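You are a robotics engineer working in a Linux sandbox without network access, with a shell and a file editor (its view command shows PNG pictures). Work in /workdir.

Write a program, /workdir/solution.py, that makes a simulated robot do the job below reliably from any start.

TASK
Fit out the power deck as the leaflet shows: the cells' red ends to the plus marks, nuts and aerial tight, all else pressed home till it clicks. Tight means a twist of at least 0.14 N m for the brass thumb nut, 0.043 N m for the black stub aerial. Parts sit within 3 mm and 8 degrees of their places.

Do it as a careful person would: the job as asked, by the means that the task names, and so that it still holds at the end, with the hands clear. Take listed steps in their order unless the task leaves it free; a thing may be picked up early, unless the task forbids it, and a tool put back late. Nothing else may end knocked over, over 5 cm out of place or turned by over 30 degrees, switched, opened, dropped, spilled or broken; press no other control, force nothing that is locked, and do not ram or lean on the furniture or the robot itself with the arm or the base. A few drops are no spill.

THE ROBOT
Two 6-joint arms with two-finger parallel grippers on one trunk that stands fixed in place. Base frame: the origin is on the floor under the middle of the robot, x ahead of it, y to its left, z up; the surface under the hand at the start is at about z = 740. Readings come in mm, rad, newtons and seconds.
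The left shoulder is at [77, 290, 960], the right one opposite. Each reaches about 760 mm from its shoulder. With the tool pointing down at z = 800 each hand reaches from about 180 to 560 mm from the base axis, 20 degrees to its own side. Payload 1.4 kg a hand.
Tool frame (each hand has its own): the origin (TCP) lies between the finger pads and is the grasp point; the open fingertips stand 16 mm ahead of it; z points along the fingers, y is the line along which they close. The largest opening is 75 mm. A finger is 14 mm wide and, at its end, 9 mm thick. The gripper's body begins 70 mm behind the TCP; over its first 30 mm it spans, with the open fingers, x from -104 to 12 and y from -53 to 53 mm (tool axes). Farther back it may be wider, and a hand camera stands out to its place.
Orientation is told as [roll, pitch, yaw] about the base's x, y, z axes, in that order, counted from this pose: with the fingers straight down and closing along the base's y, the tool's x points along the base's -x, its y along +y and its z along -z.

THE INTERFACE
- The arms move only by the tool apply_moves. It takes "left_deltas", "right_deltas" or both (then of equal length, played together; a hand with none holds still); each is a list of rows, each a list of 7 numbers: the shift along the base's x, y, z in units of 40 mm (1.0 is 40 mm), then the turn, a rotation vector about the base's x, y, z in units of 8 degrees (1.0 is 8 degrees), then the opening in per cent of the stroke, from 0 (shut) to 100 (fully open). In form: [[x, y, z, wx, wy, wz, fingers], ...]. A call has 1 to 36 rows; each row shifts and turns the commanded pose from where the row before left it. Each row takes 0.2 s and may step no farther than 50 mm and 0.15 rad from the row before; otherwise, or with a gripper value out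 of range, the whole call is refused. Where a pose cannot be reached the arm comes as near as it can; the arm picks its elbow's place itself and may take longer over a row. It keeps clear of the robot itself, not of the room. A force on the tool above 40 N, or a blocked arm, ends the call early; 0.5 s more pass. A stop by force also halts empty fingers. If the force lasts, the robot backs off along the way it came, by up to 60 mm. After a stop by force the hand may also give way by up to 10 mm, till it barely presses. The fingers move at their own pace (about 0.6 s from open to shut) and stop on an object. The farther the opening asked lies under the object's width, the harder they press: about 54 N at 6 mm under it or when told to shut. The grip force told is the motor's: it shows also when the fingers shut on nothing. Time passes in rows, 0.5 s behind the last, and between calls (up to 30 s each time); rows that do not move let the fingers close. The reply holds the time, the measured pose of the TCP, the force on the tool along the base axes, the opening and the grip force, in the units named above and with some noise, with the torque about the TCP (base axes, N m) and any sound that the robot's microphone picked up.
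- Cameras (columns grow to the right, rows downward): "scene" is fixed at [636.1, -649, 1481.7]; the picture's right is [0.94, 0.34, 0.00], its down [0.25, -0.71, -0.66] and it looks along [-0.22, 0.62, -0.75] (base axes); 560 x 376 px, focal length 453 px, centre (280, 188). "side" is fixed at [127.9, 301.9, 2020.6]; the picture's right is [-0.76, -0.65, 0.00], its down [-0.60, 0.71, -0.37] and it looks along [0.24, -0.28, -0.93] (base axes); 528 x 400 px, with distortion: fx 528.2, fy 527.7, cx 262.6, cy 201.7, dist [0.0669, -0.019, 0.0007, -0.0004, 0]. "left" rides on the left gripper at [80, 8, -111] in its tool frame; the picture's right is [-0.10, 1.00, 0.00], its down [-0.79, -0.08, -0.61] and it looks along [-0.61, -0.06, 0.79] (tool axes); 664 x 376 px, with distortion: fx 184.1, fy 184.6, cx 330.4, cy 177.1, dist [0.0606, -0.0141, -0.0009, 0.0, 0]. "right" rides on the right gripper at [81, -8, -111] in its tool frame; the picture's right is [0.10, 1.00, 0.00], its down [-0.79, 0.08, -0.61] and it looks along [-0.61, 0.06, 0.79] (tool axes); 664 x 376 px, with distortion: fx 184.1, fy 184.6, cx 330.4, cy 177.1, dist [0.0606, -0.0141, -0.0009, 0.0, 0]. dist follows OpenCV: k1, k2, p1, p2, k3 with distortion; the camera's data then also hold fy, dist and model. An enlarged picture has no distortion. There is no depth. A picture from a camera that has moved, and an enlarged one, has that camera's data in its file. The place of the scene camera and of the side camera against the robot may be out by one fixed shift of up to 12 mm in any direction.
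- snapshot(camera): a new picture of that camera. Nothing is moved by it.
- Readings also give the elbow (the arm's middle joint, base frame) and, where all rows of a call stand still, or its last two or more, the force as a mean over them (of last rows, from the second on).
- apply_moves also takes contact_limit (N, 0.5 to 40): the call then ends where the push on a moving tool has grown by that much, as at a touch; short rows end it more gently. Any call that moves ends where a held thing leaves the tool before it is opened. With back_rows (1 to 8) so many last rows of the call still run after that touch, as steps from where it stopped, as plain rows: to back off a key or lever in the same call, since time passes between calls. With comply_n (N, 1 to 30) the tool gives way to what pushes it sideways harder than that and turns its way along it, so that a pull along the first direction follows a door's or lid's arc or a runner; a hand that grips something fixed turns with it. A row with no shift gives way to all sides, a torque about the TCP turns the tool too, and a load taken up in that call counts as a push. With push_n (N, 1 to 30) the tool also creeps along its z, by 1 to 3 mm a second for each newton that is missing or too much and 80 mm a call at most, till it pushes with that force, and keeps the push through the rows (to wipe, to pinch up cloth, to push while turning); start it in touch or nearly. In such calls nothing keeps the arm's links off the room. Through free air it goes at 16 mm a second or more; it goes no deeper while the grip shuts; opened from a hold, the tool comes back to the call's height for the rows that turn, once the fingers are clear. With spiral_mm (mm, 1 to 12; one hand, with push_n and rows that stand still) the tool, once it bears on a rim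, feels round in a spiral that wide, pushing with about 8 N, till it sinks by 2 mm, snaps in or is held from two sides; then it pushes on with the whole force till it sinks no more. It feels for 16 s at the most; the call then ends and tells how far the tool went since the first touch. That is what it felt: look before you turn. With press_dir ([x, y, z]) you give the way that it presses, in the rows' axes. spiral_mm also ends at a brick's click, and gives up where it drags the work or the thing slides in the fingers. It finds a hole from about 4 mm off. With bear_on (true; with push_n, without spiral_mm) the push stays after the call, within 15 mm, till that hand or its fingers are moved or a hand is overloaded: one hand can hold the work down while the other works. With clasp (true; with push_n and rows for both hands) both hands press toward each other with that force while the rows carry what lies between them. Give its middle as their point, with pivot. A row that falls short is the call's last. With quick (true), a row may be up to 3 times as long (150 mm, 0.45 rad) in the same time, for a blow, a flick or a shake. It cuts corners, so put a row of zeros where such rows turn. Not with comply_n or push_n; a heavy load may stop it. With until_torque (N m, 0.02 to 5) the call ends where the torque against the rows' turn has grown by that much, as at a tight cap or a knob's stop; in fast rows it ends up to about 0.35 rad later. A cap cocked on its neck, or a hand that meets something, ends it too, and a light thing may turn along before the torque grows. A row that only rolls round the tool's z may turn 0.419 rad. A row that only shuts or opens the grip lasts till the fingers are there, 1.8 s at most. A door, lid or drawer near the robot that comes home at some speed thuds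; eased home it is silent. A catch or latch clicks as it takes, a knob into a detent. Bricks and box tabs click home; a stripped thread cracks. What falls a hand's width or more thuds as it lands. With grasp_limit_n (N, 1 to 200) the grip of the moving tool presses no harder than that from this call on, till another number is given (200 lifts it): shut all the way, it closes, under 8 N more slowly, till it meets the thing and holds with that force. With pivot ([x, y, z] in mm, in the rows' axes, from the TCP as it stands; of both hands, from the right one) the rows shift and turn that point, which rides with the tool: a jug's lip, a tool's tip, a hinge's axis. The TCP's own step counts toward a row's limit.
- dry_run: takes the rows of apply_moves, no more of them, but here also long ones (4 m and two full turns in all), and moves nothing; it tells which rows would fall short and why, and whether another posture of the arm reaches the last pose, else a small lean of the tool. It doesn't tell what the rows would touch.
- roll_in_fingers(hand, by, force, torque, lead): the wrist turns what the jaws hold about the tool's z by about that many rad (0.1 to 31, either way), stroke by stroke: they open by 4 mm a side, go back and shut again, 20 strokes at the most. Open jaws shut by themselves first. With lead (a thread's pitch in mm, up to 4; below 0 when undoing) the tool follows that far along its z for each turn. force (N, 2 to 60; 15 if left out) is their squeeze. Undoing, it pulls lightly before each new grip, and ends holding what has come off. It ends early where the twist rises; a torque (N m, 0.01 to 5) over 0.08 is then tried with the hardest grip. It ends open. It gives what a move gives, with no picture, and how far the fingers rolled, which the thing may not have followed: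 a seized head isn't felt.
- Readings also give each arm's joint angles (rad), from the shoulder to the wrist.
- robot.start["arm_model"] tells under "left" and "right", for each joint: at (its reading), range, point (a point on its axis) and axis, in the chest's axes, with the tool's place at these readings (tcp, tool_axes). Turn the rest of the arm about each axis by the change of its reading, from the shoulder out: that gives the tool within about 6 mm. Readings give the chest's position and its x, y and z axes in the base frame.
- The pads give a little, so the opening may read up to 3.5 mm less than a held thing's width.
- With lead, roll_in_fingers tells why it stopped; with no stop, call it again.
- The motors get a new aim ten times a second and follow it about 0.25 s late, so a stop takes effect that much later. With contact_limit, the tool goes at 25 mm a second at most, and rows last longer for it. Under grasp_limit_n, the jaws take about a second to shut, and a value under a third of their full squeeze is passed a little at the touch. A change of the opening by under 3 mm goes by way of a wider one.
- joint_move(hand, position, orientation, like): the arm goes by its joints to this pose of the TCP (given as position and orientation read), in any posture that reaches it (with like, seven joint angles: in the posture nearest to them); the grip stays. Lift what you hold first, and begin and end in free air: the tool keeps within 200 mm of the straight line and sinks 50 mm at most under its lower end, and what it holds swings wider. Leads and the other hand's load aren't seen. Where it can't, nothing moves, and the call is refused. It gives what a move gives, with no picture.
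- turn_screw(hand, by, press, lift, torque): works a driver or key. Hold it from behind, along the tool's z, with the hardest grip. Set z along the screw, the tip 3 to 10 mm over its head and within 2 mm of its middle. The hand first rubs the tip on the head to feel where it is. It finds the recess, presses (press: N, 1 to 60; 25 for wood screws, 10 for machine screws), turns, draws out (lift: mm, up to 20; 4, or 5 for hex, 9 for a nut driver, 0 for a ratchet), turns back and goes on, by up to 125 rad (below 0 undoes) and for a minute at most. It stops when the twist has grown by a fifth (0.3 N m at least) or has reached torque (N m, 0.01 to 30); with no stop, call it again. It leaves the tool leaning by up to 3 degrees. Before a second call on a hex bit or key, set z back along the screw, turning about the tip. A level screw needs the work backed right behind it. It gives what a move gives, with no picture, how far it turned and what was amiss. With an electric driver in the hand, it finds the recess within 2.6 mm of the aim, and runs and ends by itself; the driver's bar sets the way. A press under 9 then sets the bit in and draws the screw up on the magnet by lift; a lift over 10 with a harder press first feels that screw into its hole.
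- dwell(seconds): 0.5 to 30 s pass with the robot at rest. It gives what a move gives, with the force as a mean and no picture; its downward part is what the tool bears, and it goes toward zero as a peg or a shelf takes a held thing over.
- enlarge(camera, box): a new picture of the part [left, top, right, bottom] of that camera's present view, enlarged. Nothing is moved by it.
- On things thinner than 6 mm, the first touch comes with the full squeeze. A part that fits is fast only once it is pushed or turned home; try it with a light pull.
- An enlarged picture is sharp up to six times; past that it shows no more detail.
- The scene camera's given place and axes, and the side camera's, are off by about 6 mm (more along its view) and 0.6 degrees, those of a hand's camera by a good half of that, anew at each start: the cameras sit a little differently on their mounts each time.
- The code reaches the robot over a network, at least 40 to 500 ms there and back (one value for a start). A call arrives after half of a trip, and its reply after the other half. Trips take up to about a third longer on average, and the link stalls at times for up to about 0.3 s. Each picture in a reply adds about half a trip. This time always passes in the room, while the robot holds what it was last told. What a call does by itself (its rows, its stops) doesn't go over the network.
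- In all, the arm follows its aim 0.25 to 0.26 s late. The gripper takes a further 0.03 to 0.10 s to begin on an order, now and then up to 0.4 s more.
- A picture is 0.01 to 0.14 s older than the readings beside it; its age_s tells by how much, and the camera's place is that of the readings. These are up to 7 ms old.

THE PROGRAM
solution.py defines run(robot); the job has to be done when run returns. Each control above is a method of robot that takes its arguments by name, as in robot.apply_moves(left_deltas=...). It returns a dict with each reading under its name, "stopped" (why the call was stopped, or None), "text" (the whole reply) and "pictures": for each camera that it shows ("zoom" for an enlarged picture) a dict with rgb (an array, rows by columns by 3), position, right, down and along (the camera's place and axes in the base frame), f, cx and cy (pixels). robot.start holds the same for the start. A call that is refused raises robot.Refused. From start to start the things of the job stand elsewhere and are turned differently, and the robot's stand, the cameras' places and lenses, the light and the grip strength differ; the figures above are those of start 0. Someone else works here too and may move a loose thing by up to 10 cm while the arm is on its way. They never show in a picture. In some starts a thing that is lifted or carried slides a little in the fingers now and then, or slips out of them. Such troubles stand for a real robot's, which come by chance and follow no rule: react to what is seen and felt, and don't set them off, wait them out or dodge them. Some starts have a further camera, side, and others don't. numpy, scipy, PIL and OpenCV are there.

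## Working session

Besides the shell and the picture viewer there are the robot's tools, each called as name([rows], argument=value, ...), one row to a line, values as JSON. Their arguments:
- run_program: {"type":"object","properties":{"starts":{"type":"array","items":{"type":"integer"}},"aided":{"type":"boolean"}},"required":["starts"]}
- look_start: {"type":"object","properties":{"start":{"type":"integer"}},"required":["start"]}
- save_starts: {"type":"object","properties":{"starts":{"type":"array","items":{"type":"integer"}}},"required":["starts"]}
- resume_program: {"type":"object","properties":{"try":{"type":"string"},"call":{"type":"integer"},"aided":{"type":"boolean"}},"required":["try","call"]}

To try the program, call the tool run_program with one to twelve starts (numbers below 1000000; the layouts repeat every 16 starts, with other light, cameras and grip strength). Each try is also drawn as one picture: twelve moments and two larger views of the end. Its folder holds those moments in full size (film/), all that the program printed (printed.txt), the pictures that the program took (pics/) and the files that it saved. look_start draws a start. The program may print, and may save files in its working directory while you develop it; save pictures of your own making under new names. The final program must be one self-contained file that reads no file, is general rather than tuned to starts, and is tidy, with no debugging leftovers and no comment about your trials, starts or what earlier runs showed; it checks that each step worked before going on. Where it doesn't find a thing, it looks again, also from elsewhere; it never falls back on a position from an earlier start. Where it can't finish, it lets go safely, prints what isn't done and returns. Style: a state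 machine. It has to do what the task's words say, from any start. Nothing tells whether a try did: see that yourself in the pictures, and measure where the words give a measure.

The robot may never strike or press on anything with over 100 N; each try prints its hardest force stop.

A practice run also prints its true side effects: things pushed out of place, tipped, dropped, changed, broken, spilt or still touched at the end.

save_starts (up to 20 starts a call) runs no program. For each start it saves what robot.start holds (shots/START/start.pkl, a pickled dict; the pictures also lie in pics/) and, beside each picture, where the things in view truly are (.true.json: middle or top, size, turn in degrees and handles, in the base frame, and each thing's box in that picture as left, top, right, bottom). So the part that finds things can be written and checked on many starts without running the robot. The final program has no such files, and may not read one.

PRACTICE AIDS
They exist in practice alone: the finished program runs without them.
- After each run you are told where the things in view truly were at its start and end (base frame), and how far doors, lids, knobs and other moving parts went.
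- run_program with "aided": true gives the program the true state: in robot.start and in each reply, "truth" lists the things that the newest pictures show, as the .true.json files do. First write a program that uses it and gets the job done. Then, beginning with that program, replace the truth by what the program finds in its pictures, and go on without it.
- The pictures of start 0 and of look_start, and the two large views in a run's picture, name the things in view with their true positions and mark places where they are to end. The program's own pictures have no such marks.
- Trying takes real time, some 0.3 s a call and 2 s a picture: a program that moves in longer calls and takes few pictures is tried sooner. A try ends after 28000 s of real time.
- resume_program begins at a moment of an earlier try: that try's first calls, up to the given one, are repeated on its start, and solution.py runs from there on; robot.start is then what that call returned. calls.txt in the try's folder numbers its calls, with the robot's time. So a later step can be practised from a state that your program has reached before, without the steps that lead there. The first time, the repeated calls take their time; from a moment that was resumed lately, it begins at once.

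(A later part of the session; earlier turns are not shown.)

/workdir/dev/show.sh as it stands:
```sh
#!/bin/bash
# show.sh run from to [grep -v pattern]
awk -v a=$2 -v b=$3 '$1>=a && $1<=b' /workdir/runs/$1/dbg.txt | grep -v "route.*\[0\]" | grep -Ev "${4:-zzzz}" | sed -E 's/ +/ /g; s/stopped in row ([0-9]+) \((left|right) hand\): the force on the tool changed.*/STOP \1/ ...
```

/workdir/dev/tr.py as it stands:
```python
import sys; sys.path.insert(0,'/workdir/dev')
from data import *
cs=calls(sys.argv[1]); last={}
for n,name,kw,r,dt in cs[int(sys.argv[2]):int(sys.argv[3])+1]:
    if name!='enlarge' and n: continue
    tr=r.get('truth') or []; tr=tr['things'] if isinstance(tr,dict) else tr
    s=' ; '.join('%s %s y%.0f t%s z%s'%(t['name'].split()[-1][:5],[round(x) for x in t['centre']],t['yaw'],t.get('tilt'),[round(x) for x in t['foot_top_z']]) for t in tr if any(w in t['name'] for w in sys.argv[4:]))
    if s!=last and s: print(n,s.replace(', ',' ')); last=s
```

View /workdir/pics/m.png

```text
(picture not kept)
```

```bash
cd /workdir && cat src/g_find.py src/h_bench.py
```

```text
# ---------------------------------------------------------------------------
# Finding things
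# ---------------------------------------------------------------------------

SURE = 0.55
ON_TABLE = np.linalg.inv(spread(np.eye(4), [4, 4, 3], [2.5, 2.5, 8]))


class Thing:
    """Something on the bench: its pose, the covariance of that, and how well it matched when last seen.

    `runners_up` are other poses that matched nearly as well, in its own frame.
    """

    def __init__(self, kind, where, covariance=ON_TABLE, quality=1.0):
        self.kind, self.pose, self.covariance, self.quality = kind, where, covariance, quality
        self.examined, self.runners_up = False, []

    @property
    def middle(self):
        return apply(self.pose, self.kind.middle)

    def near(self, other, margin=0.0):
        return norm(other.middle - self.middle) < other.kind.radius + self.kind.radius + margin

    @property
    def posture(self):
        """That posture of its kind which the thing is nearest to."""
        return max(self.kind.postures, key=lambda posture: posture.rest[2, :3] @ self.pose[2, :3])

    def settled(self):
        """The thing set level, if it is all but level in one of its postures."""
        up, rest = self.pose[2, :3], self.posture.rest[2, :3]
        if rest @ up < math.cos(6 * DEG) and self.kind is not CELL:
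            return self
        turn = rot(np.cross(rest, up))
        turn = self.pose[:3, :3] @ (turn @ rot(np.cross(rest, turn.T @ up)))
        return Thing(self.kind, pose(self.middle - turn @ self.kind.middle, turn), self.covariance, self.quality)

    def lookalikes(self):
        """What the thing may be mistaken for: itself turned by quarters where it lies, and its runners-up."""
        quarters = (1, 2, 3) if self.kind.fold == 1 or abs(self.pose[2, 2]) < 0.9 else (1,) * (self.kind.fold == 2)
        poses = [turned_about(self.middle, rot_z(k * math.pi / 2)) @ self.pose for k in quarters]
        return [Thing(self.kind, where) for where in poses + [self.pose @ other for other in self.runners_up]]

    def blocker(self, camera, margin=0.5):
        return self.kind.shape, inv(camera) @ self.pose, margin


class Load(Thing):
    """A part between the fingers, with its pose in the tool's frame; `gauged` once a touch has shown its depth."""

    def __init__(self, kind, where, width):
        super().__init__(kind, where)
        self.width, self.gauged, self.replans, self.picked_at = width, False, 0, self.middle

    @property
    def tilt(self):
        """The angle between the fingers and the way in which the part goes in."""
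        return math.acos(np.clip(-self.pose[2, 2], -1, 1))

    def may_lie_at(self, where):
        return norm(apply(where, self.kind.middle) - self.picked_at) < 9 + 0.15 * self.kind.radius

    def update(self, seen, camera):
        """Take in a sighting. A gauged part keeps its depth, unless it has slid."""
        sight, change = unit(seen[:3, 3] - camera[:3, 3]), seen[:3, 3] - self.pose[:3, 3]
        self.gauged = self.gauged and norm(np.cross(sight, change)) < 1.5
        self.pose = shifted(seen, -sight * (change @ sight) * self.gauged)


class Match:
    """A thing fitted to a view near where it was thought to be; with `search`, anywhere that its covariance allows."""

    def __init__(self, view, thing, blockers=(), search=False):
        shape, picture, axes = thing.kind.shape, view.picture, np.kron(np.eye(2), view.camera[:3, :3])
        blockers = view.blockers + list(blockers)
        guess, covariance = inv(view.camera) @ thing.pose, axes.T @ thing.covariance @ axes
        information = np.linalg.inv(covariance)
        self.fit = fit = (locate(picture, shape, guess, covariance, blockers) if search else
                          Fit(picture, shape, guess, guess, information, blockers, (8, 5, 3), 300))
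        self.thing = Thing(thing.kind, view.camera @ fit.pose, thing.covariance, 0.0)
        self.agreement = self.likeness = 0.0
        if fit.count < 30:
            return
        self.thing.covariance = axes @ np.linalg.inv(np.linalg.inv(fit.doubt(0.4, 0.5)) + information) @ axes.T
        surface, solids = shape.surface_from(inv(fit.pose)[:3, 3], 150)
        pixels, shown = picture.pixels(apply(fit.pose, surface)), view.at(view.free, apply(self.thing.pose, surface))
        rgb = picture.sample(pixels[None])[0]
        colours, matt = view.cues.likeness(shape.colours[solids], rgb), shown & (shape.colours[solids] != STEEL)
        # Steel mirrors its surroundings, so its colour tells little against the rest.
        colours[~matt] = np.maximum(colours[~matt], 0.8 * colours[matt].sum() / max(matt.sum(), 5))
        self.agreement = fit.score ** 1.5 * min(1, 0.2 + colours[shown].sum() / max(shown.sum(), 1))
        self.inside, self.around = view.masks(shape, fit.pose)
        if len(self.around):
            foreign = matt & ~POSSIBLE[np.unique(shape.colours)[:, None], colour_bins(rgb)].any(0)
            solid = min(1.0, 1.35 - view.table.flat[self.inside].mean()) * np.clip(1.15 - 2.5 * foreign.mean(), 0.3, 1)
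            self.likeness = self.agreement * picture.contains(pixels, 14).mean() * shown.mean() ** 0.5 * solid
            rim = picture.soft.reshape(-1, 3)[self.around]
            unlike = view.cues.likeness(np.unique(shape.colours)[:, None], rim).max(0) < 0.5
            self.stands_out = 0.7 * unlike * (self.likeness > 0.8)

    def rate(self, explained):
        """The quality of the match: a thing also has to end where its shape does."""
        if self.likeness:
            ends = np.maximum(explained.flat[self.around], self.stands_out).mean()
            self.thing.quality = self.likeness * min(1.0, ends + 0.05) ** 2
        return self.thing.quality


class View:
    """A picture of the bench from a known place, with masks of what is free to see, of the bare table and of its mat."""

    def __init__(self, picture, camera, deck, blockers, hidden):
        self.picture, self.camera, self.blockers, self.free = picture, camera, blockers, ~hidden
        self.cues = Cues(picture, 2, 16, hidden)
        red, green, blue = np.moveaxis(cv2.medianBlur(picture.rgb.clip(0, 255).astype(np.uint8), 7).astype(np.float32), 2, 0)
        light = red + green + blue + 1
        warmth, plain = (red - blue) / light, np.abs(green / light - 0.33) < 0.04
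        table_or_mat = plain & (((warmth > 0.08) & (warmth < 0.28)) | ((warmth < -0.13) & (warmth > -0.28)))
        light /= np.median(light[table_or_mat]) if table_or_mat.mean() > 0.02 else 350
        pixels = np.mgrid[:picture.size[1], :picture.size[0]][::-1].transpose(1, 2, 0)
        in_front = apply(inv(deck), ground(picture, camera, pixels))[..., 1] < 220
        bare = (table_or_mat & (light > 0.45)) | (plain & (np.abs(warmth) < 0.13) & (light > 1.05) & in_front)
        _, labels, sizes, _ = cv2.connectedComponentsWithStats(bare.astype(np.uint8), connectivity=4)
        self.bare = bare & (sizes[labels, cv2.CC_STAT_AREA] > 2500)
        self.table, self.explained = self.bare & table_or_mat, self.bare | hidden
        self.mat = self.table & self.free & (warmth < 0)

    def at(self, mask, points, border=0):
        """A mask's values where these points show; false outside the picture."""
        pixels = np.round(self.picture.pixels(apply(inv(self.camera), points))).astype(int)
        x, y = np.moveaxis(np.clip(pixels, 0, self.picture.size - 1), -1, 0)
        return self.picture.contains(pixels, border) & mask[y, x]

    def masks(self, shape, where):
        """The pixels of a shape and those of a narrow band round it, as flat indices."""
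        inside = self.picture.covered([(shape, where, 0)]).astype(np.uint8)
        inner, outer = (cv2.dilate(inside, np.ones((2 * round(mm * self.picture.f / where[2, 3]) + 1,) * 2)) for mm in (2, 5))
        return np.flatnonzero(inside), np.flatnonzero(outer > inner)

    def explain(self, thing):
        self.explained |= self.picture.covered([thing.blocker(self.camera, 2.5)])

    def candidates(self, postures):
        """Rough matches of (kind, posture) pairs wherever the picture shows something not yet explained."""
        picture, found = self.picture, []
        step = self.cues.shrink * (2 * self.cues.reach + 1)
        busy = cv2.blur((~self.explained).astype(np.float32), (step + 10, step + 10))
        for pixel in np.mgrid[step // 2:picture.size[0]:step, step // 3:picture.size[1]:step].reshape(2, -1).T:
            if busy[pixel[1], pixel[0]] < 0.01 or norm(ground(picture, self.camera, pixel) - self.camera[:3, 3]) > 800:
                continue
            for kind, posture in postures:
                score, where = posture.match(self.cues, self.camera, pixel)
                if score > 0.13:
                    found.append(Thing(kind, where, ON_TABLE, score))
        kept = []
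        for thing in sorted(found, key=lambda thing: -thing.quality):
            rivals = [other for other in kept if norm(other.middle - thing.middle) < 0.8 * other.kind.radius]
            twins = [other.posture for other in rivals if other.kind is thing.kind]
            if len(twins) < 3 and thing.posture not in twins and all(other.quality < 3.5 * thing.quality for other in rivals):
                _, around = self.masks(thing.kind.shape, inv(self.camera) @ thing.pose)
                if len(around) and self.explained.flat[around].mean() > (0.1 if thing.quality > 0.35 else 0.45):
                    kept.append(thing)
        return kept

    def refined(self, candidate):
        """The match of a candidate; a middling one may have settled an edge or a quarter turn off, and is tried again."""
        match = Match(self, candidate)
        if match.likeness < 0.4 or match.rate(self.explained) > 0.8:
            return match
        others = [Match(self, other) for other in match.thing.lookalikes() if candidate.kind.radius < 25]
        return max(match, Match(self, candidate, search=True), *others, key=lambda match: match.rate(self.explained))

    def find(self, postures):
        """The things that the picture shows. Of near equals, the match that explains more edges gets the pixels."""
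        matches, found = [self.refined(candidate) for candidate in self.candidates(postures)], []
        taken = np.zeros(self.free.size, bool)
        while matches:
            top = max(matches, key=lambda match: match.rate(self.explained)).thing
            if top.quality <= 0.3:
                break
            rivals = [match for match in matches if match.thing.quality > max(0.3, 0.6 * top.quality)
                      and norm(match.thing.middle - top.middle) < 0.6 * min(match.thing.kind.radius, top.kind.radius)]
            best = max(rivals, key=lambda match: match.thing.quality * max(1, match.fit.support))
            best.thing.runners_up = [inv(best.thing.pose) @ match.thing.pose for match in rivals
                                     if match is not best and match.thing.kind is best.thing.kind]
            found.append(best.thing)
            if best.thing.quality > 0.5:
                self.explain(best.thing)
            taken[best.inside] |= best.thing.kind is not STAND
            matches = [m for m in matches if m is not best and m.likeness and taken[m.inside].mean() < 0.4]
        return found


# ---------------------------------------------------------------------------
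# What is known of the bench
# ---------------------------------------------------------------------------

class Obstacles:
    """Points on the things that are known, and on top of whatever may stand where the table was not seen."""

    def __init__(self, known, unknown):
        self.known = known
        self.clouds = [np.ascontiguousarray(cloud[np.argsort(cloud[:, 2])].T) for cloud in (known, unknown)]

    def clearance(self, shape, where, within=16):
        """How far a shape keeps from the known and from the unknown."""
        corners, into, distances = apply(where, shape.corners), inv(where), []
        low, high = corners.min(0) - within, corners.max(0) + within
        for cloud in self.clouds:
            x, y, _ = cloud = cloud[:, np.searchsorted(cloud[2], low[2]):]
            near = cloud[:, (x > low[0]) & (x < high[0]) & (y > low[1]) & (y < high[1])].T
            distances.append(shape.distance(apply(into, near)).min(initial=within) if len(near) else within)
        return np.array(distances)


class Bench:
    """The deck with what is fitted to it, the loose things round it, and a map of how high all else may stand."""

    STEP, MIDDLE = 5.0, np.array([124, 72])

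    def __init__(self, deck):
        self.deck, self.assembly, self.fitted = deck, DECK.shape, {}
        self.things, self.doubted, self.rests = [], [], []
        x, y = (np.indices((248, 196)) - self.MIDDLE[:, None, None]) * self.STEP
        self.places = apply(deck, np.stack([x, y, np.full_like(x, TABLE_Z - DECK_Z)], -1))
        self.ceiling = np.where(y > 200, 400.0, np.where(np.abs(x) > 330, 120.0, 70.0))
        self.seen = (np.abs(x) < 136) & (np.abs(y) < 62)
        self.ceiling[self.seen] = 0
        self.mat = np.zeros_like(self.seen)

    def goal(self, seat):
        return self.deck @ self.fitted.get(seat.on, np.eye(4)) @ seat.pose

    def beside(self, seat):
        """The shift from a seat to a free spot as high."""
        return self.deck[:3, :3] @ seat.beside

    def set_fitted(self, seat, where):
        """Note the pose of the part in a seat, or None for an empty one."""
        self.fitted.pop(seat, None)
        if where is not None:
            self.fitted[seat] = inv(self.deck) @ where
        parts = [solid.placed(place) for other, place in self.fitted.items() for solid in other.kind.shape.solids]
        self.assembly = Shape(DECK.shape.solids + parts)

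    def loose_count(self, kind):
        return sum(seat.kind is kind and seat not in self.fitted for seat in SEATS) if kind in KINDS else 1

    def loose(self, kind):
        """The best sightings of a kind, as many as there can be."""
        return sorted((t for t in self.things if t.kind is kind), key=lambda t: -t.quality)[:self.loose_count(kind)]

    def obstacles(self, without=None):
        known = [apply(self.deck, self.assembly.cloud)]
        known += [apply(t.pose, t.kind.shape.cloud) for t in self.things + self.rests if t is not without]
        unknown = ndimage.binary_opening(self.ceiling > 0, np.ones((3, 3)))
        heights = np.minimum(self.ceiling, 2.5 * self.STEP * ndimage.distance_transform_edt(unknown))
        sparse = (np.indices(heights.shape) % 2 == 0).all(0)
        tops = (self.places + heights[..., None] * [0, 0, 1])[unknown & (sparse | (heights < 60))]
        return Obstacles(np.vstack(known), tops)

    def hidden_share(self, thing, eye):
        """How much of a thing the deck hides from an eye."""
        points = thing.kind.shape.cloud[::len(thing.kind.shape.cloud) // 12]
        return self.assembly.hides(apply(inv(self.deck) @ thing.pose, points), apply(inv(self.deck), eye), -1).mean()

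    def rest(self, thing, eye):
        """Slide a thing along the line of sight to where it rests: on the table, the cells' stand or the deck."""
        low = thing.kind.lowest(thing.pose) - TABLE_Z
        ray = (thing.middle - eye) / (thing.middle - eye)[2]
        thing.pose = shifted(thing.pose, ray * (10 * (thing.kind is BOARD and low > 5) - low))
        supports = [(self.assembly, self.deck)] + [(STAND_BASE, stand.pose) for stand in self.loose(STAND) if stand is not thing]
        for _ in range(45 * (thing.kind is not STAND)):
            points = apply(thing.pose, thing.kind.shape.cloud[::3])
            if all(shape.distance(apply(inv(where), points)).min() > -1.2 for shape, where in supports):
                break
            thing.pose = shifted(thing.pose, ray)

    def view(self, hand, point, width, deck_hides=True):
        """A picture from a hand's camera, placed by the deck if enough of that shows."""
        picture, blockers = hand.look(point, width), hand.blockers()
        held = [hand.held.blocker(hand.model.mount, 3)] if hand.held else []
        hand.sight(picture, self.assembly, self.deck, blockers + held)
        hidden, deck = picture.covered(blockers), inv(hand.camera) @ self.deck
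        if deck_hides:
            hidden |= picture.covered([(self.assembly, deck, 1.0)]) & ~strange(picture, self.assembly, deck)
            blockers += [(self.assembly, deck, -0.3)]
        return View(picture, hand.camera, self.deck, blockers, hidden)

    def measure_board(self, hand):
        """Measure where the board has come to lie, since it has some play on its studs."""
        board = Thing(BOARD, self.deck @ self.fitted[BOARD_SEAT])
        picture = hand.look(board.middle, 210)
        nuts = [Thing(NUT, self.goal(seat)).blocker(hand.camera) for seat in self.fitted if seat.kind is NUT]
        blockers = hand.blockers() + nuts
        if hand.sight(picture, DECK.shape, self.deck, blockers + [board.blocker(hand.camera, 1.5)]):
            guess = inv(hand.camera) @ board.pose
            fit = Fit(picture, BOARD.shape, guess, guess, spread(guess, 1, [0.2, 0.2, 0.7]), blockers, (10, 6, 4, 3))
            where = at_height(hand.camera @ fit.pose, hand.camera, board.pose[2, 3])
            log('board', fit.score, fit.count, untwist(inv(self.goal(BOARD_SEAT)) @ hand.camera @ fit.pose) / [1, 1, 1, DEG, DEG, DEG], untwist(inv(self.goal(BOARD_SEAT)) @ where)[:2])  # dev
            if fit.score > 0.6 and apart(where, self.goal(BOARD_SEAT)) < 3:
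                self.set_fitted(BOARD_SEAT, level(where, where[2, 3]))

    def raised(self, hand, point):
        """How much higher than it belongs a point of the deck shows."""
        picture, guess = hand.look(point, 110), inv(hand.camera) @ self.deck
        blockers = hand.blockers() + [hand.held.blocker(hand.model.mount, 3)]
        fit = locate(picture, self.assembly, guess, np.linalg.inv(spread(guess, [0.7, 0.7, 2], [2, 1.5, 0.3])), blockers)
        return apply(hand.camera @ fit.pose @ inv(self.deck), point)[2] - point[2]

    def observe(self, hand, point, postures):
        """Look at the bench round a point, and bring the list of things and the map up to date."""
        view = self.view(hand, point, 430)
        for thing in self.loose(STAND):
            if thing.quality > SURE:
                view.explain(thing)
                postures = [(kind, posture) for kind, posture in postures if kind is not STAND]
        found, sought = view.find(postures), {kind for kind, _ in postures}
        for old in list(self.things):
            twins = [new for new in found if new.kind is old.kind and norm(new.middle - old.middle) < 8 + 0.5 * old.kind.radius]
            points = apply(old.pose, old.kind.shape.cloud[::8])
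            in_full = view.at(view.free, points, 20).mean() > 0.9
            if twins and not in_full and twins[0].quality < old.quality:
                found.remove(twins[0])
            elif twins or view.at(view.bare, points).mean() > 0.6 or (in_full and old.kind in sought):
                self.things.remove(old)
        for thing in found:
            thing.examined = norm(thing.middle - point) < 30
            thing.quality *= 0.7 ** sum(other.kind is thing.kind and other.near(thing, -other.kind.radius) for other in self.doubted)
        self.things += found
        for thing in sorted(found, key=lambda thing: thing.kind is not STAND):
            self.rest(thing, view.camera[:3, 3])
            if thing.kind is BOARD and thing.quality > SURE and thing.pose[2, 3] > TABLE_Z + 5:
                self.rests = [Thing(REST, level(thing.pose, TABLE_Z))]
        for thing in self.rests:
            view.explain(thing)
        clear = view.explained & view.free
        for height in (0, 10, 25, 50, 90, 150):
            self.ceiling = np.where(view.at(clear, self.places + [0, 0, height]), np.minimum(self.ceiling, height), self.ceiling)
        self.seen |= view.at(view.free, self.places, 30) | view.at(clear, self.places)
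        self.mat |= view.at(view.mat, self.places)
        log('observe', hand.side, apply(inv(self.deck), point), [(t.kind.name, round(float(t.quality), 2)) for t in found])  # dev
```

```bash
cd /workdir && export OPENBLAS_NUM_THREADS=1 && W=210 dev/show.sh 024_start319 487 730 'sight|route|stroke |see |observe.*\[\]|   push' | head -120; python3 dev/tr.py 024_start319 480 730 charger board | cut -c1-200 | head -50
```

```text
487 result clamp 0.99 [ 0.1 0. -0.22] [ 0.3 -0.1 -0. ] True
487 == choose t 1029.6 cpu 208
490 observe right [236.78 93.36 -0.19] [('arming link', 0.78), ('charger', 0.69)]
490 plan charger right tilt 0.0 cost 0.5 seat [26. 14. 1.7] width 13.9 [-7. -0. 25.9] 0.3 rank None up [-0. 0. 1.] 
492 close 0.51 0.69 [ 0.6 -1.75 1.11 -5.77 -3.88 -0.68] lowest 1.41
492 rivals [np.float64(0.22), np.float64(0.33), np.float64(0.13)]
499 pick miss [-0.42 0.39 -0.03] touch False False gap 10.7 [0.86 0.64 1.21]
502 held 0.28 0.51 [-0.23 0.28 -0.26 0.08 -0. -0.18] 10.7 False
502 held 0.61 0.82 [13.87 -0.25 10.5 0.11 60.6 -0.28] 10.7 False
502 align [ 0.93 -0.41 10.18 -0.15 -0.28 -0.22] [0. 0.]
506 held 0.34 0.55 [ 3.29 0.26 1.61 -0.57 -0. 0.82] 10.7 False
506 held 0.47 0.67 [17.46 -0.1 4.38 0.15 60.47 0.57] 10.7 False
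506 align [ 0.68 -0.38 -0.72 -0.23 -0.19 -0.24] [0. 0.]
510 at [ 1.08 -0.5 7.64] [ 0.2 -0.39 -0.18] F [-1.5 -0.4 10.2] lag [-0.38 1.02 -4.04]
511 held 0.34 0.55 [-0.09 0.04 -0.02 -0.16 0. 0.66] 10.7 False
511 held 0.43 0.65 [ 2.45 -0.25 14.89 0.91 34.01 0.53] 10.7 False
511 gauge [ 0.85 -0.05 7.88] 7.0 [-1.5 -0.4 10.2]
513 pull -0.18 [-0.5 -0.5 -0.7] [0.13 0.77 2.09] 0
515 held 0.23 0.56 [ 0.37 -4.3 -1.55 2.93 -0. 0.23] 10.6 True
515 held 0.33 0.6 [17.68 -2.44 -2.15 0.27 42.32 1.72] 10.6 True
515 align [ 0.64 -0.04 0.72 -0.26 -0.14 0.14] [0. 1.]
519 at [-0.32 0.28 7.34] [ 0.21 -0.39 0.16] F [ 0.8 1.7 10. ] lag [-0.59 0.08 -3.63]
520 held 0.32 0.52 [ 0.01 0.01 -0.19 -0.1 -0. 0.46] 10.6 True
520 held 0.29 0.66 [17.19 0.66 10.16 -1.31 60.85 -0.3 ] 10.6 True
522 pull 0.69 [ 0.7 -0.5 -0.9] [-1.08 0.11 1.55] 0
526 held 0.35 0.56 [-0.06 -0.05 -1.21 -0.24 -0. 0.79] 10.6 True
526 held 0.46 0.7 [10.66 -0.03 20.03 -0.08 57.62 0.64] 10.6 True
526 align [ 0.14 0.64 0.11 -0.18 -0.13 0.1 ] [-0.5 1.25]
531 at [-1.04 -1.2 7.08] [-0.03 -0.33 0.13] F [-1.1 -0.8 10.5] lag [-0.13 0.74 -5.17]
532 held 0.37 0.58 [-0.03 0.03 -0.08 -0.07 -0. 0.24] 10.6 True
532 held 0.31 0.66 [17.37 0.21 9.82 -0.25 60.89 0.78] 10.6 True
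534 pull -0.09 [-1.6 -0.6 -0.2] [-0.73 1.3 0.93] 0
538 held 0.4 0.61 [ 0.23 -0. -0.65 -0. -0. 0.33] 10.6 True
538 align [ 0.47 -1.53 0.25 -0.42 -0.01 -0.12] [ 0.25 -1.5 ]
542 held 0.34 0.54 [ 0.09 -0.05 -0.17 0.06 -0. 0.14] 10.6 True
542 held 0.33 0.68 [13.3 -0.16 17.4 -0.28 60.82 0.7 ] 10.6 True
542 align [ 1.68 -0.1 0.28 -0.24 -0.11 -0.03] [ 0.25 -1.5 ]
546 held 0.35 0.55 [ 0.03 -0.05 -0.1 0.07 -0. 0.09] 10.6 True
546 held 0.29 0.61 [ 8.65 -4.62 -11.7 2.95 7.39 1.14] 10.6 True
546 align [-0.58 -1.41 -1.06 -0.28 -0.23 0.11] [ 0.25 -1.5 ]
553 at [ 2.13 -0.09 6.58] [ 0.17 -0.34 0.05] F [-2.2 -1.6 8.9] lag [-0.17 1.02 -3.35]
554 held 0.33 0.54 [ 0.09 -0.05 -0.14 -0.02 -0. 0.03] 10.6 True
554 held 0.45 0.66 [ 0.14 0.08 1.57 -0.03 2.91 -0.34] 10.6 True
556 pull 0.49 [-0.6 -0.7 -0.2] [-1. -0.39 1.48] 0
558 held 0.36 0.56 [-0.34 0.02 0.49 -0.05 0. -0.15] 10.6 True
558 held 0.51 0.73 [12.11 1.02 17.55 -0.52 57.76 -0.13] 10.6 True
558 align [-0.61 0.7 -1.39 -0.47 -0.07 0.36] [0.25 1.5 ]
563 at [-1.4 0.43 7.02] [ 0.27 -0.4 0.35] F [ 1.5 2.9 12. ] lag [-0.52 0.15 -5.14]
564 held 0.39 0.59 [-0.1 -0.01 0.04 0. 0. -0.05] 10.6 True
564 held 0.5 0.64 [-0.14 0.13 1.36 -0.08 5.87 -0.53] 10.6 True
566 pull 0.15 [ 0. 0. -1.] [-1.36 0.82 1.56] 0
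570 held 0.47 0.64 [-0.37 0.06 0.59 -0.05 -0. -0.15] 10.6 True
570 replan tilt 8.79 cost -2.48 [26. 14. 1.7] False
572 held 0.45 0.61 [ 0.07 -0.01 -0.32 -0.11 -0. 0.08] 10.6 True
572 align [ 1.37 -1.63 7.77 -0.25 -0.02 0.02] [0. 0.]
574 held 0.44 0.62 [-0.05 0.05 0.25 -0.06 -0. -0.11] 10.6 True
574 align [ 0.31 -0.92 1.22 -0.25 0.04 0.14] [0. 0.]
578 at [ 0.36 -0.09 8.44] [ 0.24 -0.13 0.21] F [ 0.6 0.8 11.4] lag [-0.41 0.96 -3.82]
579 held 0.44 0.61 [-0.12 0.05 0.24 -0.06 0. -0. ] 10.6 True
581 pull -0.35 [ 0.7 -0.6 -0.3] [0.02 0.18 1.39] 0
585 held 0.42 0.6 [-0.31 0.01 0.41 0.01 -0. 0.01] 10.6 True
585 align [-0.48 0.57 0.7 -0.29 -0.28 0.23] [-0.25 0.75]
589 at [-1.02 -0.7 8.07] [ 0.21 -0.35 0.21] F [-2.7 -1.3 10.4] lag [-0.21 0.56 -4.02]
590 held 0.4 0.58 [-0.1 -0. 0.22 0.12 0. -0.12] 10.6 True
590 held 0.32 0.58 [ 8.79 -4.43 9.95 1.76 32.48 1.42] 10.6 True
592 pull -0.51 [-1. 1. -0.3] [0.14 0.78 1.73] 0
594 held 0.41 0.6 [-0.36 0.02 0.52 -0.14 -0. -0.1 ] 10.6 True
594 align [-0.82 0.02 0.28 -0.19 0.1 -0.07] [-0.5 -0.75]
598 at [ 1.33 -1.05 7.76] [-0.18 -0.06 -0.14] F [-0.9 0.2 8.9] lag [ 0.73 0.44 -3.82]
599 held 0.44 0.6 [-0.12 0.04 0.26 0.01 0. -0.06] 10.6 True
601 pull -0.48 [-1.6 -0.7 -0.6] [-0.68 -0.09 0.78] 0
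605 held 0.46 0.65 [-0.4 0.03 0.53 -0.13 -0. 0.01] 10.6 True
605 align [ 0.71 -0.87 0.14 -0.13 0.08 -0.1 ] [0.5 1. ]
607 held 0.43 0.6 [-0.11 0.04 0.22 -0.05 -0. -0.01] 10.6 True
607 align [ 0.34 -0.02 -1.16 0.15 0.02 -0.19] [0.5 1. ]
611 at [-0.7 0.23 8.13] [-0.04 0.04 -0.13] F [-1.4 -0.6 10. ] lag [-0.35 0.75 -4.51]
612 held 0.44 0.6 [-0.11 0.03 0.26 0.09 0. -0.09] 10.6 True
614 pull -0.0 [1.9 2. 0.2] [-0.55 0.7 0.86] 0
618 held 0.41 0.59 [-0.43 0.03 0.57 -0.11 0. 0.07] 10.6 True
618 align [-0.33 -0.93 -0.34 -0.03 -0.04 -0.1 ] [-0.75 0. ]
622 at [ 0.28 -0.05 7.95] [ 0.11 -0.08 -0.1 ] F [ 0.2 -0.6 8.3] lag [-0.92 0.9 -3.62]
623 held 0.44 0.6 [-0.12 0. 0.23 0.09 0. -0.07] 10.6 True
625 pull -0.35 [ 0.7 0.5 -0.9] [-0.67 0.21 1.09] 0
628 held 0.36 0.54 [ 0.14 -0.02 -0.47 -0.02 -0. 0.28] 10.6 True
628 held 0.4 0.62 [ 7.46 -0.07 1.53 0.09 22.48 0.23] 10.6 True
628 replan tilt 31.27 cost 0.18 [26. 14. 1.7] False
630 held 0.35 0.59 [ 0.48 0.11 -1.04 0.42 0. -0.36] 10.6 False
630 held 0.26 0.6 [ 5.84 -3.98 6.12 3.75 -40.59 -1.69] 10.6 False
630 align [-0.21 -0.68 10.26 -0.27 0.01 -0.31] [0. 0.]
632 held 0.33 0.55 [-0.46 -1.83 -0.06 1.04 -0. -1.22] 10.6 False
632 held 0.34 0.63 [ 2.42 -2.65 12.83 1.27 15.33 -0.89] 10.6 False
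632 align [ 0.44 -1.08 -0.06 -0.28 -0.06 -0.24] [0. 0.]
634 held 0.38 0.59 [-0.44 -2.11 -0.16 1.52 -0. -1.19] 10.6 False
634 held 0.44 0.69 [ 7.48 -0.04 6.57 0.08 29.64 -0.19] 10.6 False
634 align [ 0.16 -0.76 -0.59 -0.22 0.03 -0.14] [0. 0.]
637 at [-0.69 0.27 7.85] [-0.1 0.05 -0.13] F [ 0.2 -1.9 8.9] lag [-0.06 -0.6 -2.64]
638 held 0.26 0.52 [ 0.76 0.01 0.48 0.08 0. -0.1 ] 10.6 False
638 held 0.4 0.62 [ 7.57 -0.14 9.32 0.18 29.28 -0.3 ] 10.6 False
638 gauge [-0.46 0.39 7.66] 7.0 [ 0.2 -1.9 8.9]
640 pull -0.65 [ 0.3 0.7 -0.2] [-0.4 -0.08 1.48] 0
644 held 0.34 0.56 [-0.21 -0. 0.1 0.21 0. 0.26] 10.6 True
644 held 0.4 0.64 [10.99 -0.7 0.23 0.89 29.44 0.37] 10.6 True
644 align [-0.02 -0.18 -0.25 0.2 0.2 0.08] [0. 0.]
648 at [-0.72 -0.5 7.09] [-0.25 0.47 0.14] F [-2.3 -2. 8.1] lag [ 0.45 -1.35 -3.22]
649 held 0.31 0.58 [ 0.7 -0.02 0.55 0.35 -0. 0.14] 10.6 True
649 held 0.42 0.62 [ 8.09 -0.84 5.34 1.3 29.45 0.12] 10.6 True
651 pull -0.68 [-1.5 -0.7 0.2] [ 0. -0.5 -0.04] 0
653 held 0.28 0.52 [-0.26 0.01 0.03 0.11 0. 0.12] 10.6 True
653 held 0.4 0.63 [ 8.62 -1.21 4.28 1.39 29.41 0.44] 10.6 True
653 align [-0.9 -0.18 0.14 0.25 0.07 -0.01] [-0.25 -0.5 ]
658 at [-1.89 -0.62 6.57] [-0.19 0.87 0.1 ] F [-1.9 -2.5 11.9] lag [ 0.65 -2.01 -4.7 ]
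659 held 0.28 0.56 [ 0.71 -0.04 0.32 0.34 0. 0.06] 10.6 True
659 held 0.33 0.52 [ 17.39 0.68 -11.34 -0.28 29.91 -0.21] 10.6 True
661 pull -0.88 [-0.7 0.1 0.2] [-0.89 -0.28 -0.15] 0
664 held 0.3 0.55 [ 0.03 -0.02 -0.76 -0.36 0. 0.03] 10.6 True
664 held 0.41 0.69 [ 6.69 -0.22 8.49 0.4 25.87 -0.5 ] 10.6 True
664 align [-1.37 0.36 -0.23 0.4 0.23 -0.01] [-0.25 -0.5 ]
667 held 0.33 0.58 [-0.32 0.01 -0.19 0.15 0. -0.01] 10.6 True
667 held 0.51 0.75 [ 4.66 -1.02 15.23 0.68 31.57 -0.32] 10.6 True
667 align [-0.54 0.63 0.43 0.48 0.07 -0.06] [-0.25 -0.5 ]
487 board [349 -56 762] y-90 t0 z[757 768] ; modul [424 -248 748] y-137 t176 z[739 757]
502 board [349 -56 762] y-90 t0 z[757 768] ; modul [363 -82 788] y-90 t176 z[778 797]
506 board [349 -56 762] y-90 t0 z[757 768] ; modul [363 -82 777] y-90 t176 z[768 786]
511 board [349 -56 762] y-90 t0 z[757 768] ; modul [362 -82 773] y-90 t176 z[764 783]
513 board [349 -56 762] y-90 t0 z[757 768] ; modul [362 -83 778] y-90 t176 z[769 787]
515 board [349 -56 762] y-90 t0 z[757 768] ; modul [363 -81 779] y-89 t176 z[770 788]
520 board [349 -56 762] y-90 t0 z[757 768] ; modul [363 -81 773] y-89 t176 z[764 783]
522 board [349 -56 762] y-90 t0 z[757 768] ; modul [363 -81 778] y-89 t176 z[769 788]
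526 board [349 -56 762] y-90 t0 z[757 768] ; modul [362 -80 778] y-89 t177 z[769 788]
532 board [349 -56 762] y-90 t0 z[757 768] ; modul [361 -81 773] y-89 t177 z[764 783]
534 board [349 -56 762] y-90 t0 z[757 768] ; modul [362 -82 779] y-89 t177 z[770 788]
538 board [349 -56 762] y-90 t0 z[757 768] ; modul [363 -85 778] y-89 t177 z[769 787]
542 board [349 -56 762] y-90 t0 z[757 768] ; modul [365 -84 779] y-89 t177 z[770 788]
546 board [349 -56 762] y-90 t0 z[757 768] ; modul [362 -85 777] y-89 t177 z[768 786]
554 board [349 -56 762] y-90 t0 z[757 768] ; modul [363 -84 773] y-89 t177 z[764 782]
556 board [349 -56 762] y-90 t0 z[757 768] ; modul [364 -83 778] y-89 t177 z[769 787]
558 board [349 -56 762] y-90 t0 z[757 768] ; modul [362 -79 777] y-89 t179 z[769 786]
564 board [349 -56 762] y-90 t0 z[757 768] ; modul [363 -80 774] y-89 t179 z[765 782]
566 board [349 -57 762] y-90 t0 z[757 768] ; modul [364 -81 778] y-89 t179 z[770 787]
570 board [349 -57 762] y-90 t0 z[757 768] ; modul [364 -85 779] y-90 t174 z[769 789]
572 board [349 -57 762] y-90 t0 z[757 768] ; modul [364 -84 787] y-90 t174 z[777 797]
574 board [349 -57 762] y-90 t0 z[757 768] ; modul [363 -83 781] y-90 t174 z[771 791]
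579 board [349 -57 762] y-90 t0 z[757 768] ; modul [363 -82 775] y-90 t174 z[765 785]
581 board [349 -57 762] y-90 t0 z[757 768] ; modul [363 -83 780] y-90 t174 z[771 790]
585 board [349 -57 762] y-90 t0 z[757 768] ; modul [362 -81 780] y-90 t174 z[770 790]
590 board [349 -57 762] y-90 t0 z[757 768] ; modul [362 -81 775] y-90 t174 z[765 785]
592 board [349 -56 762] y-90 t0 z[757 768] ; modul [362 -82 780] y-90 t174 z[770 790]
594 board [349 -56 762] y-90 t0 z[757 768] ; modul [362 -83 779] y-90 t174 z[770 789]
599 board [349 -56 762] y-90 t0 z[757 768] ; modul [363 -83 775] y-90 t174 z[765 785]
601 board [349 -56 762] y-90 t0 z[757 768] ; modul [363 -83 781] y-90 t174 z[771 791]
605 board [349 -56 762] y-90 t0 z[757 768] ; modul [364 -82 779] y-91 t174 z[770 789]
607 board [349 -56 762] y-90 t0 z[757 768] ; modul [364 -81 778] y-91 t174 z[768 788]
612 board [349 -56 762] y-90 t0 z[757 768] ; modul [364 -81 775] y-91 t174 z[765 785]
614 board [349 -56 762] y-90 t0 z[757 768] ; modul [364 -82 780] y-90 t174 z[771 790]
618 board [349 -56 762] y-90 t0 z[757 768] ; modul [362 -83 779] y-90 t174 z[769 789]
623 board [349 -56 762] y-90 t0 z[757 768] ; modul [364 -82 775] y-90 t174 z[765 785]
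625 board [349 -56 762] y-90 t0 z[757 768] ; modul [364 -82 780] y-91 t174 z[771 790]
628 board [349 -56 762] y-90 t0 z[757 768] ; modul [363 -83 779] y-91 t174 z[769 788]
630 board [349 -56 762] y-90 t0 z[757 768] ; modul [363 -80 794] y-90 t152 z[779 809]
632 board [349 -56 762] y-90 t0 z[757 768] ; modul [363 -80 783] y-90 t152 z[768 798]
638 board [349 -56 762] y-90 t0 z[757 768] ; modul [364 -79 779] y-90 t151 z[765 794]
640 board [349 -56 762] y-90 t0 z[757 768] ; modul [363 -78 785] y-90 t151 z[770 799]
644 board [349 -56 762] y-90 t0 z[757 768] ; modul [363 -81 784] y-90 t151 z[769 799]
649 board [349 -56 762] y-90 t0 z[757 768] ; modul [364 -80 779] y-90 t151 z[765 794]
651 board [349 -56 762] y-90 t0 z[757 768] ; modul [363 -79 786] y-90 t151 z[771 801]
653 board [349 -56 762] y-90 t0 z[757 768] ; modul [362 -81 785] y-90 t151 z[770 800]
659 board [349 -56 762] y-90 t0 z[757 768] ; modul [364 -79 779] y-90 t151 z[764 795]
661 board [349 -56 762] y-90 t0 z[757 768] ; modul [363 -78 786] y-90 t151 z[771 801]
664 board [349 -56 762] y-90 t0 z[757 768] ; modul [362 -81 785] y-90 t151 z[770 800]
667 board [349 -56 762] y-90 t0 z[757 768] ; modul [363 -81 786] y-90 t151 z[771 800]
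```

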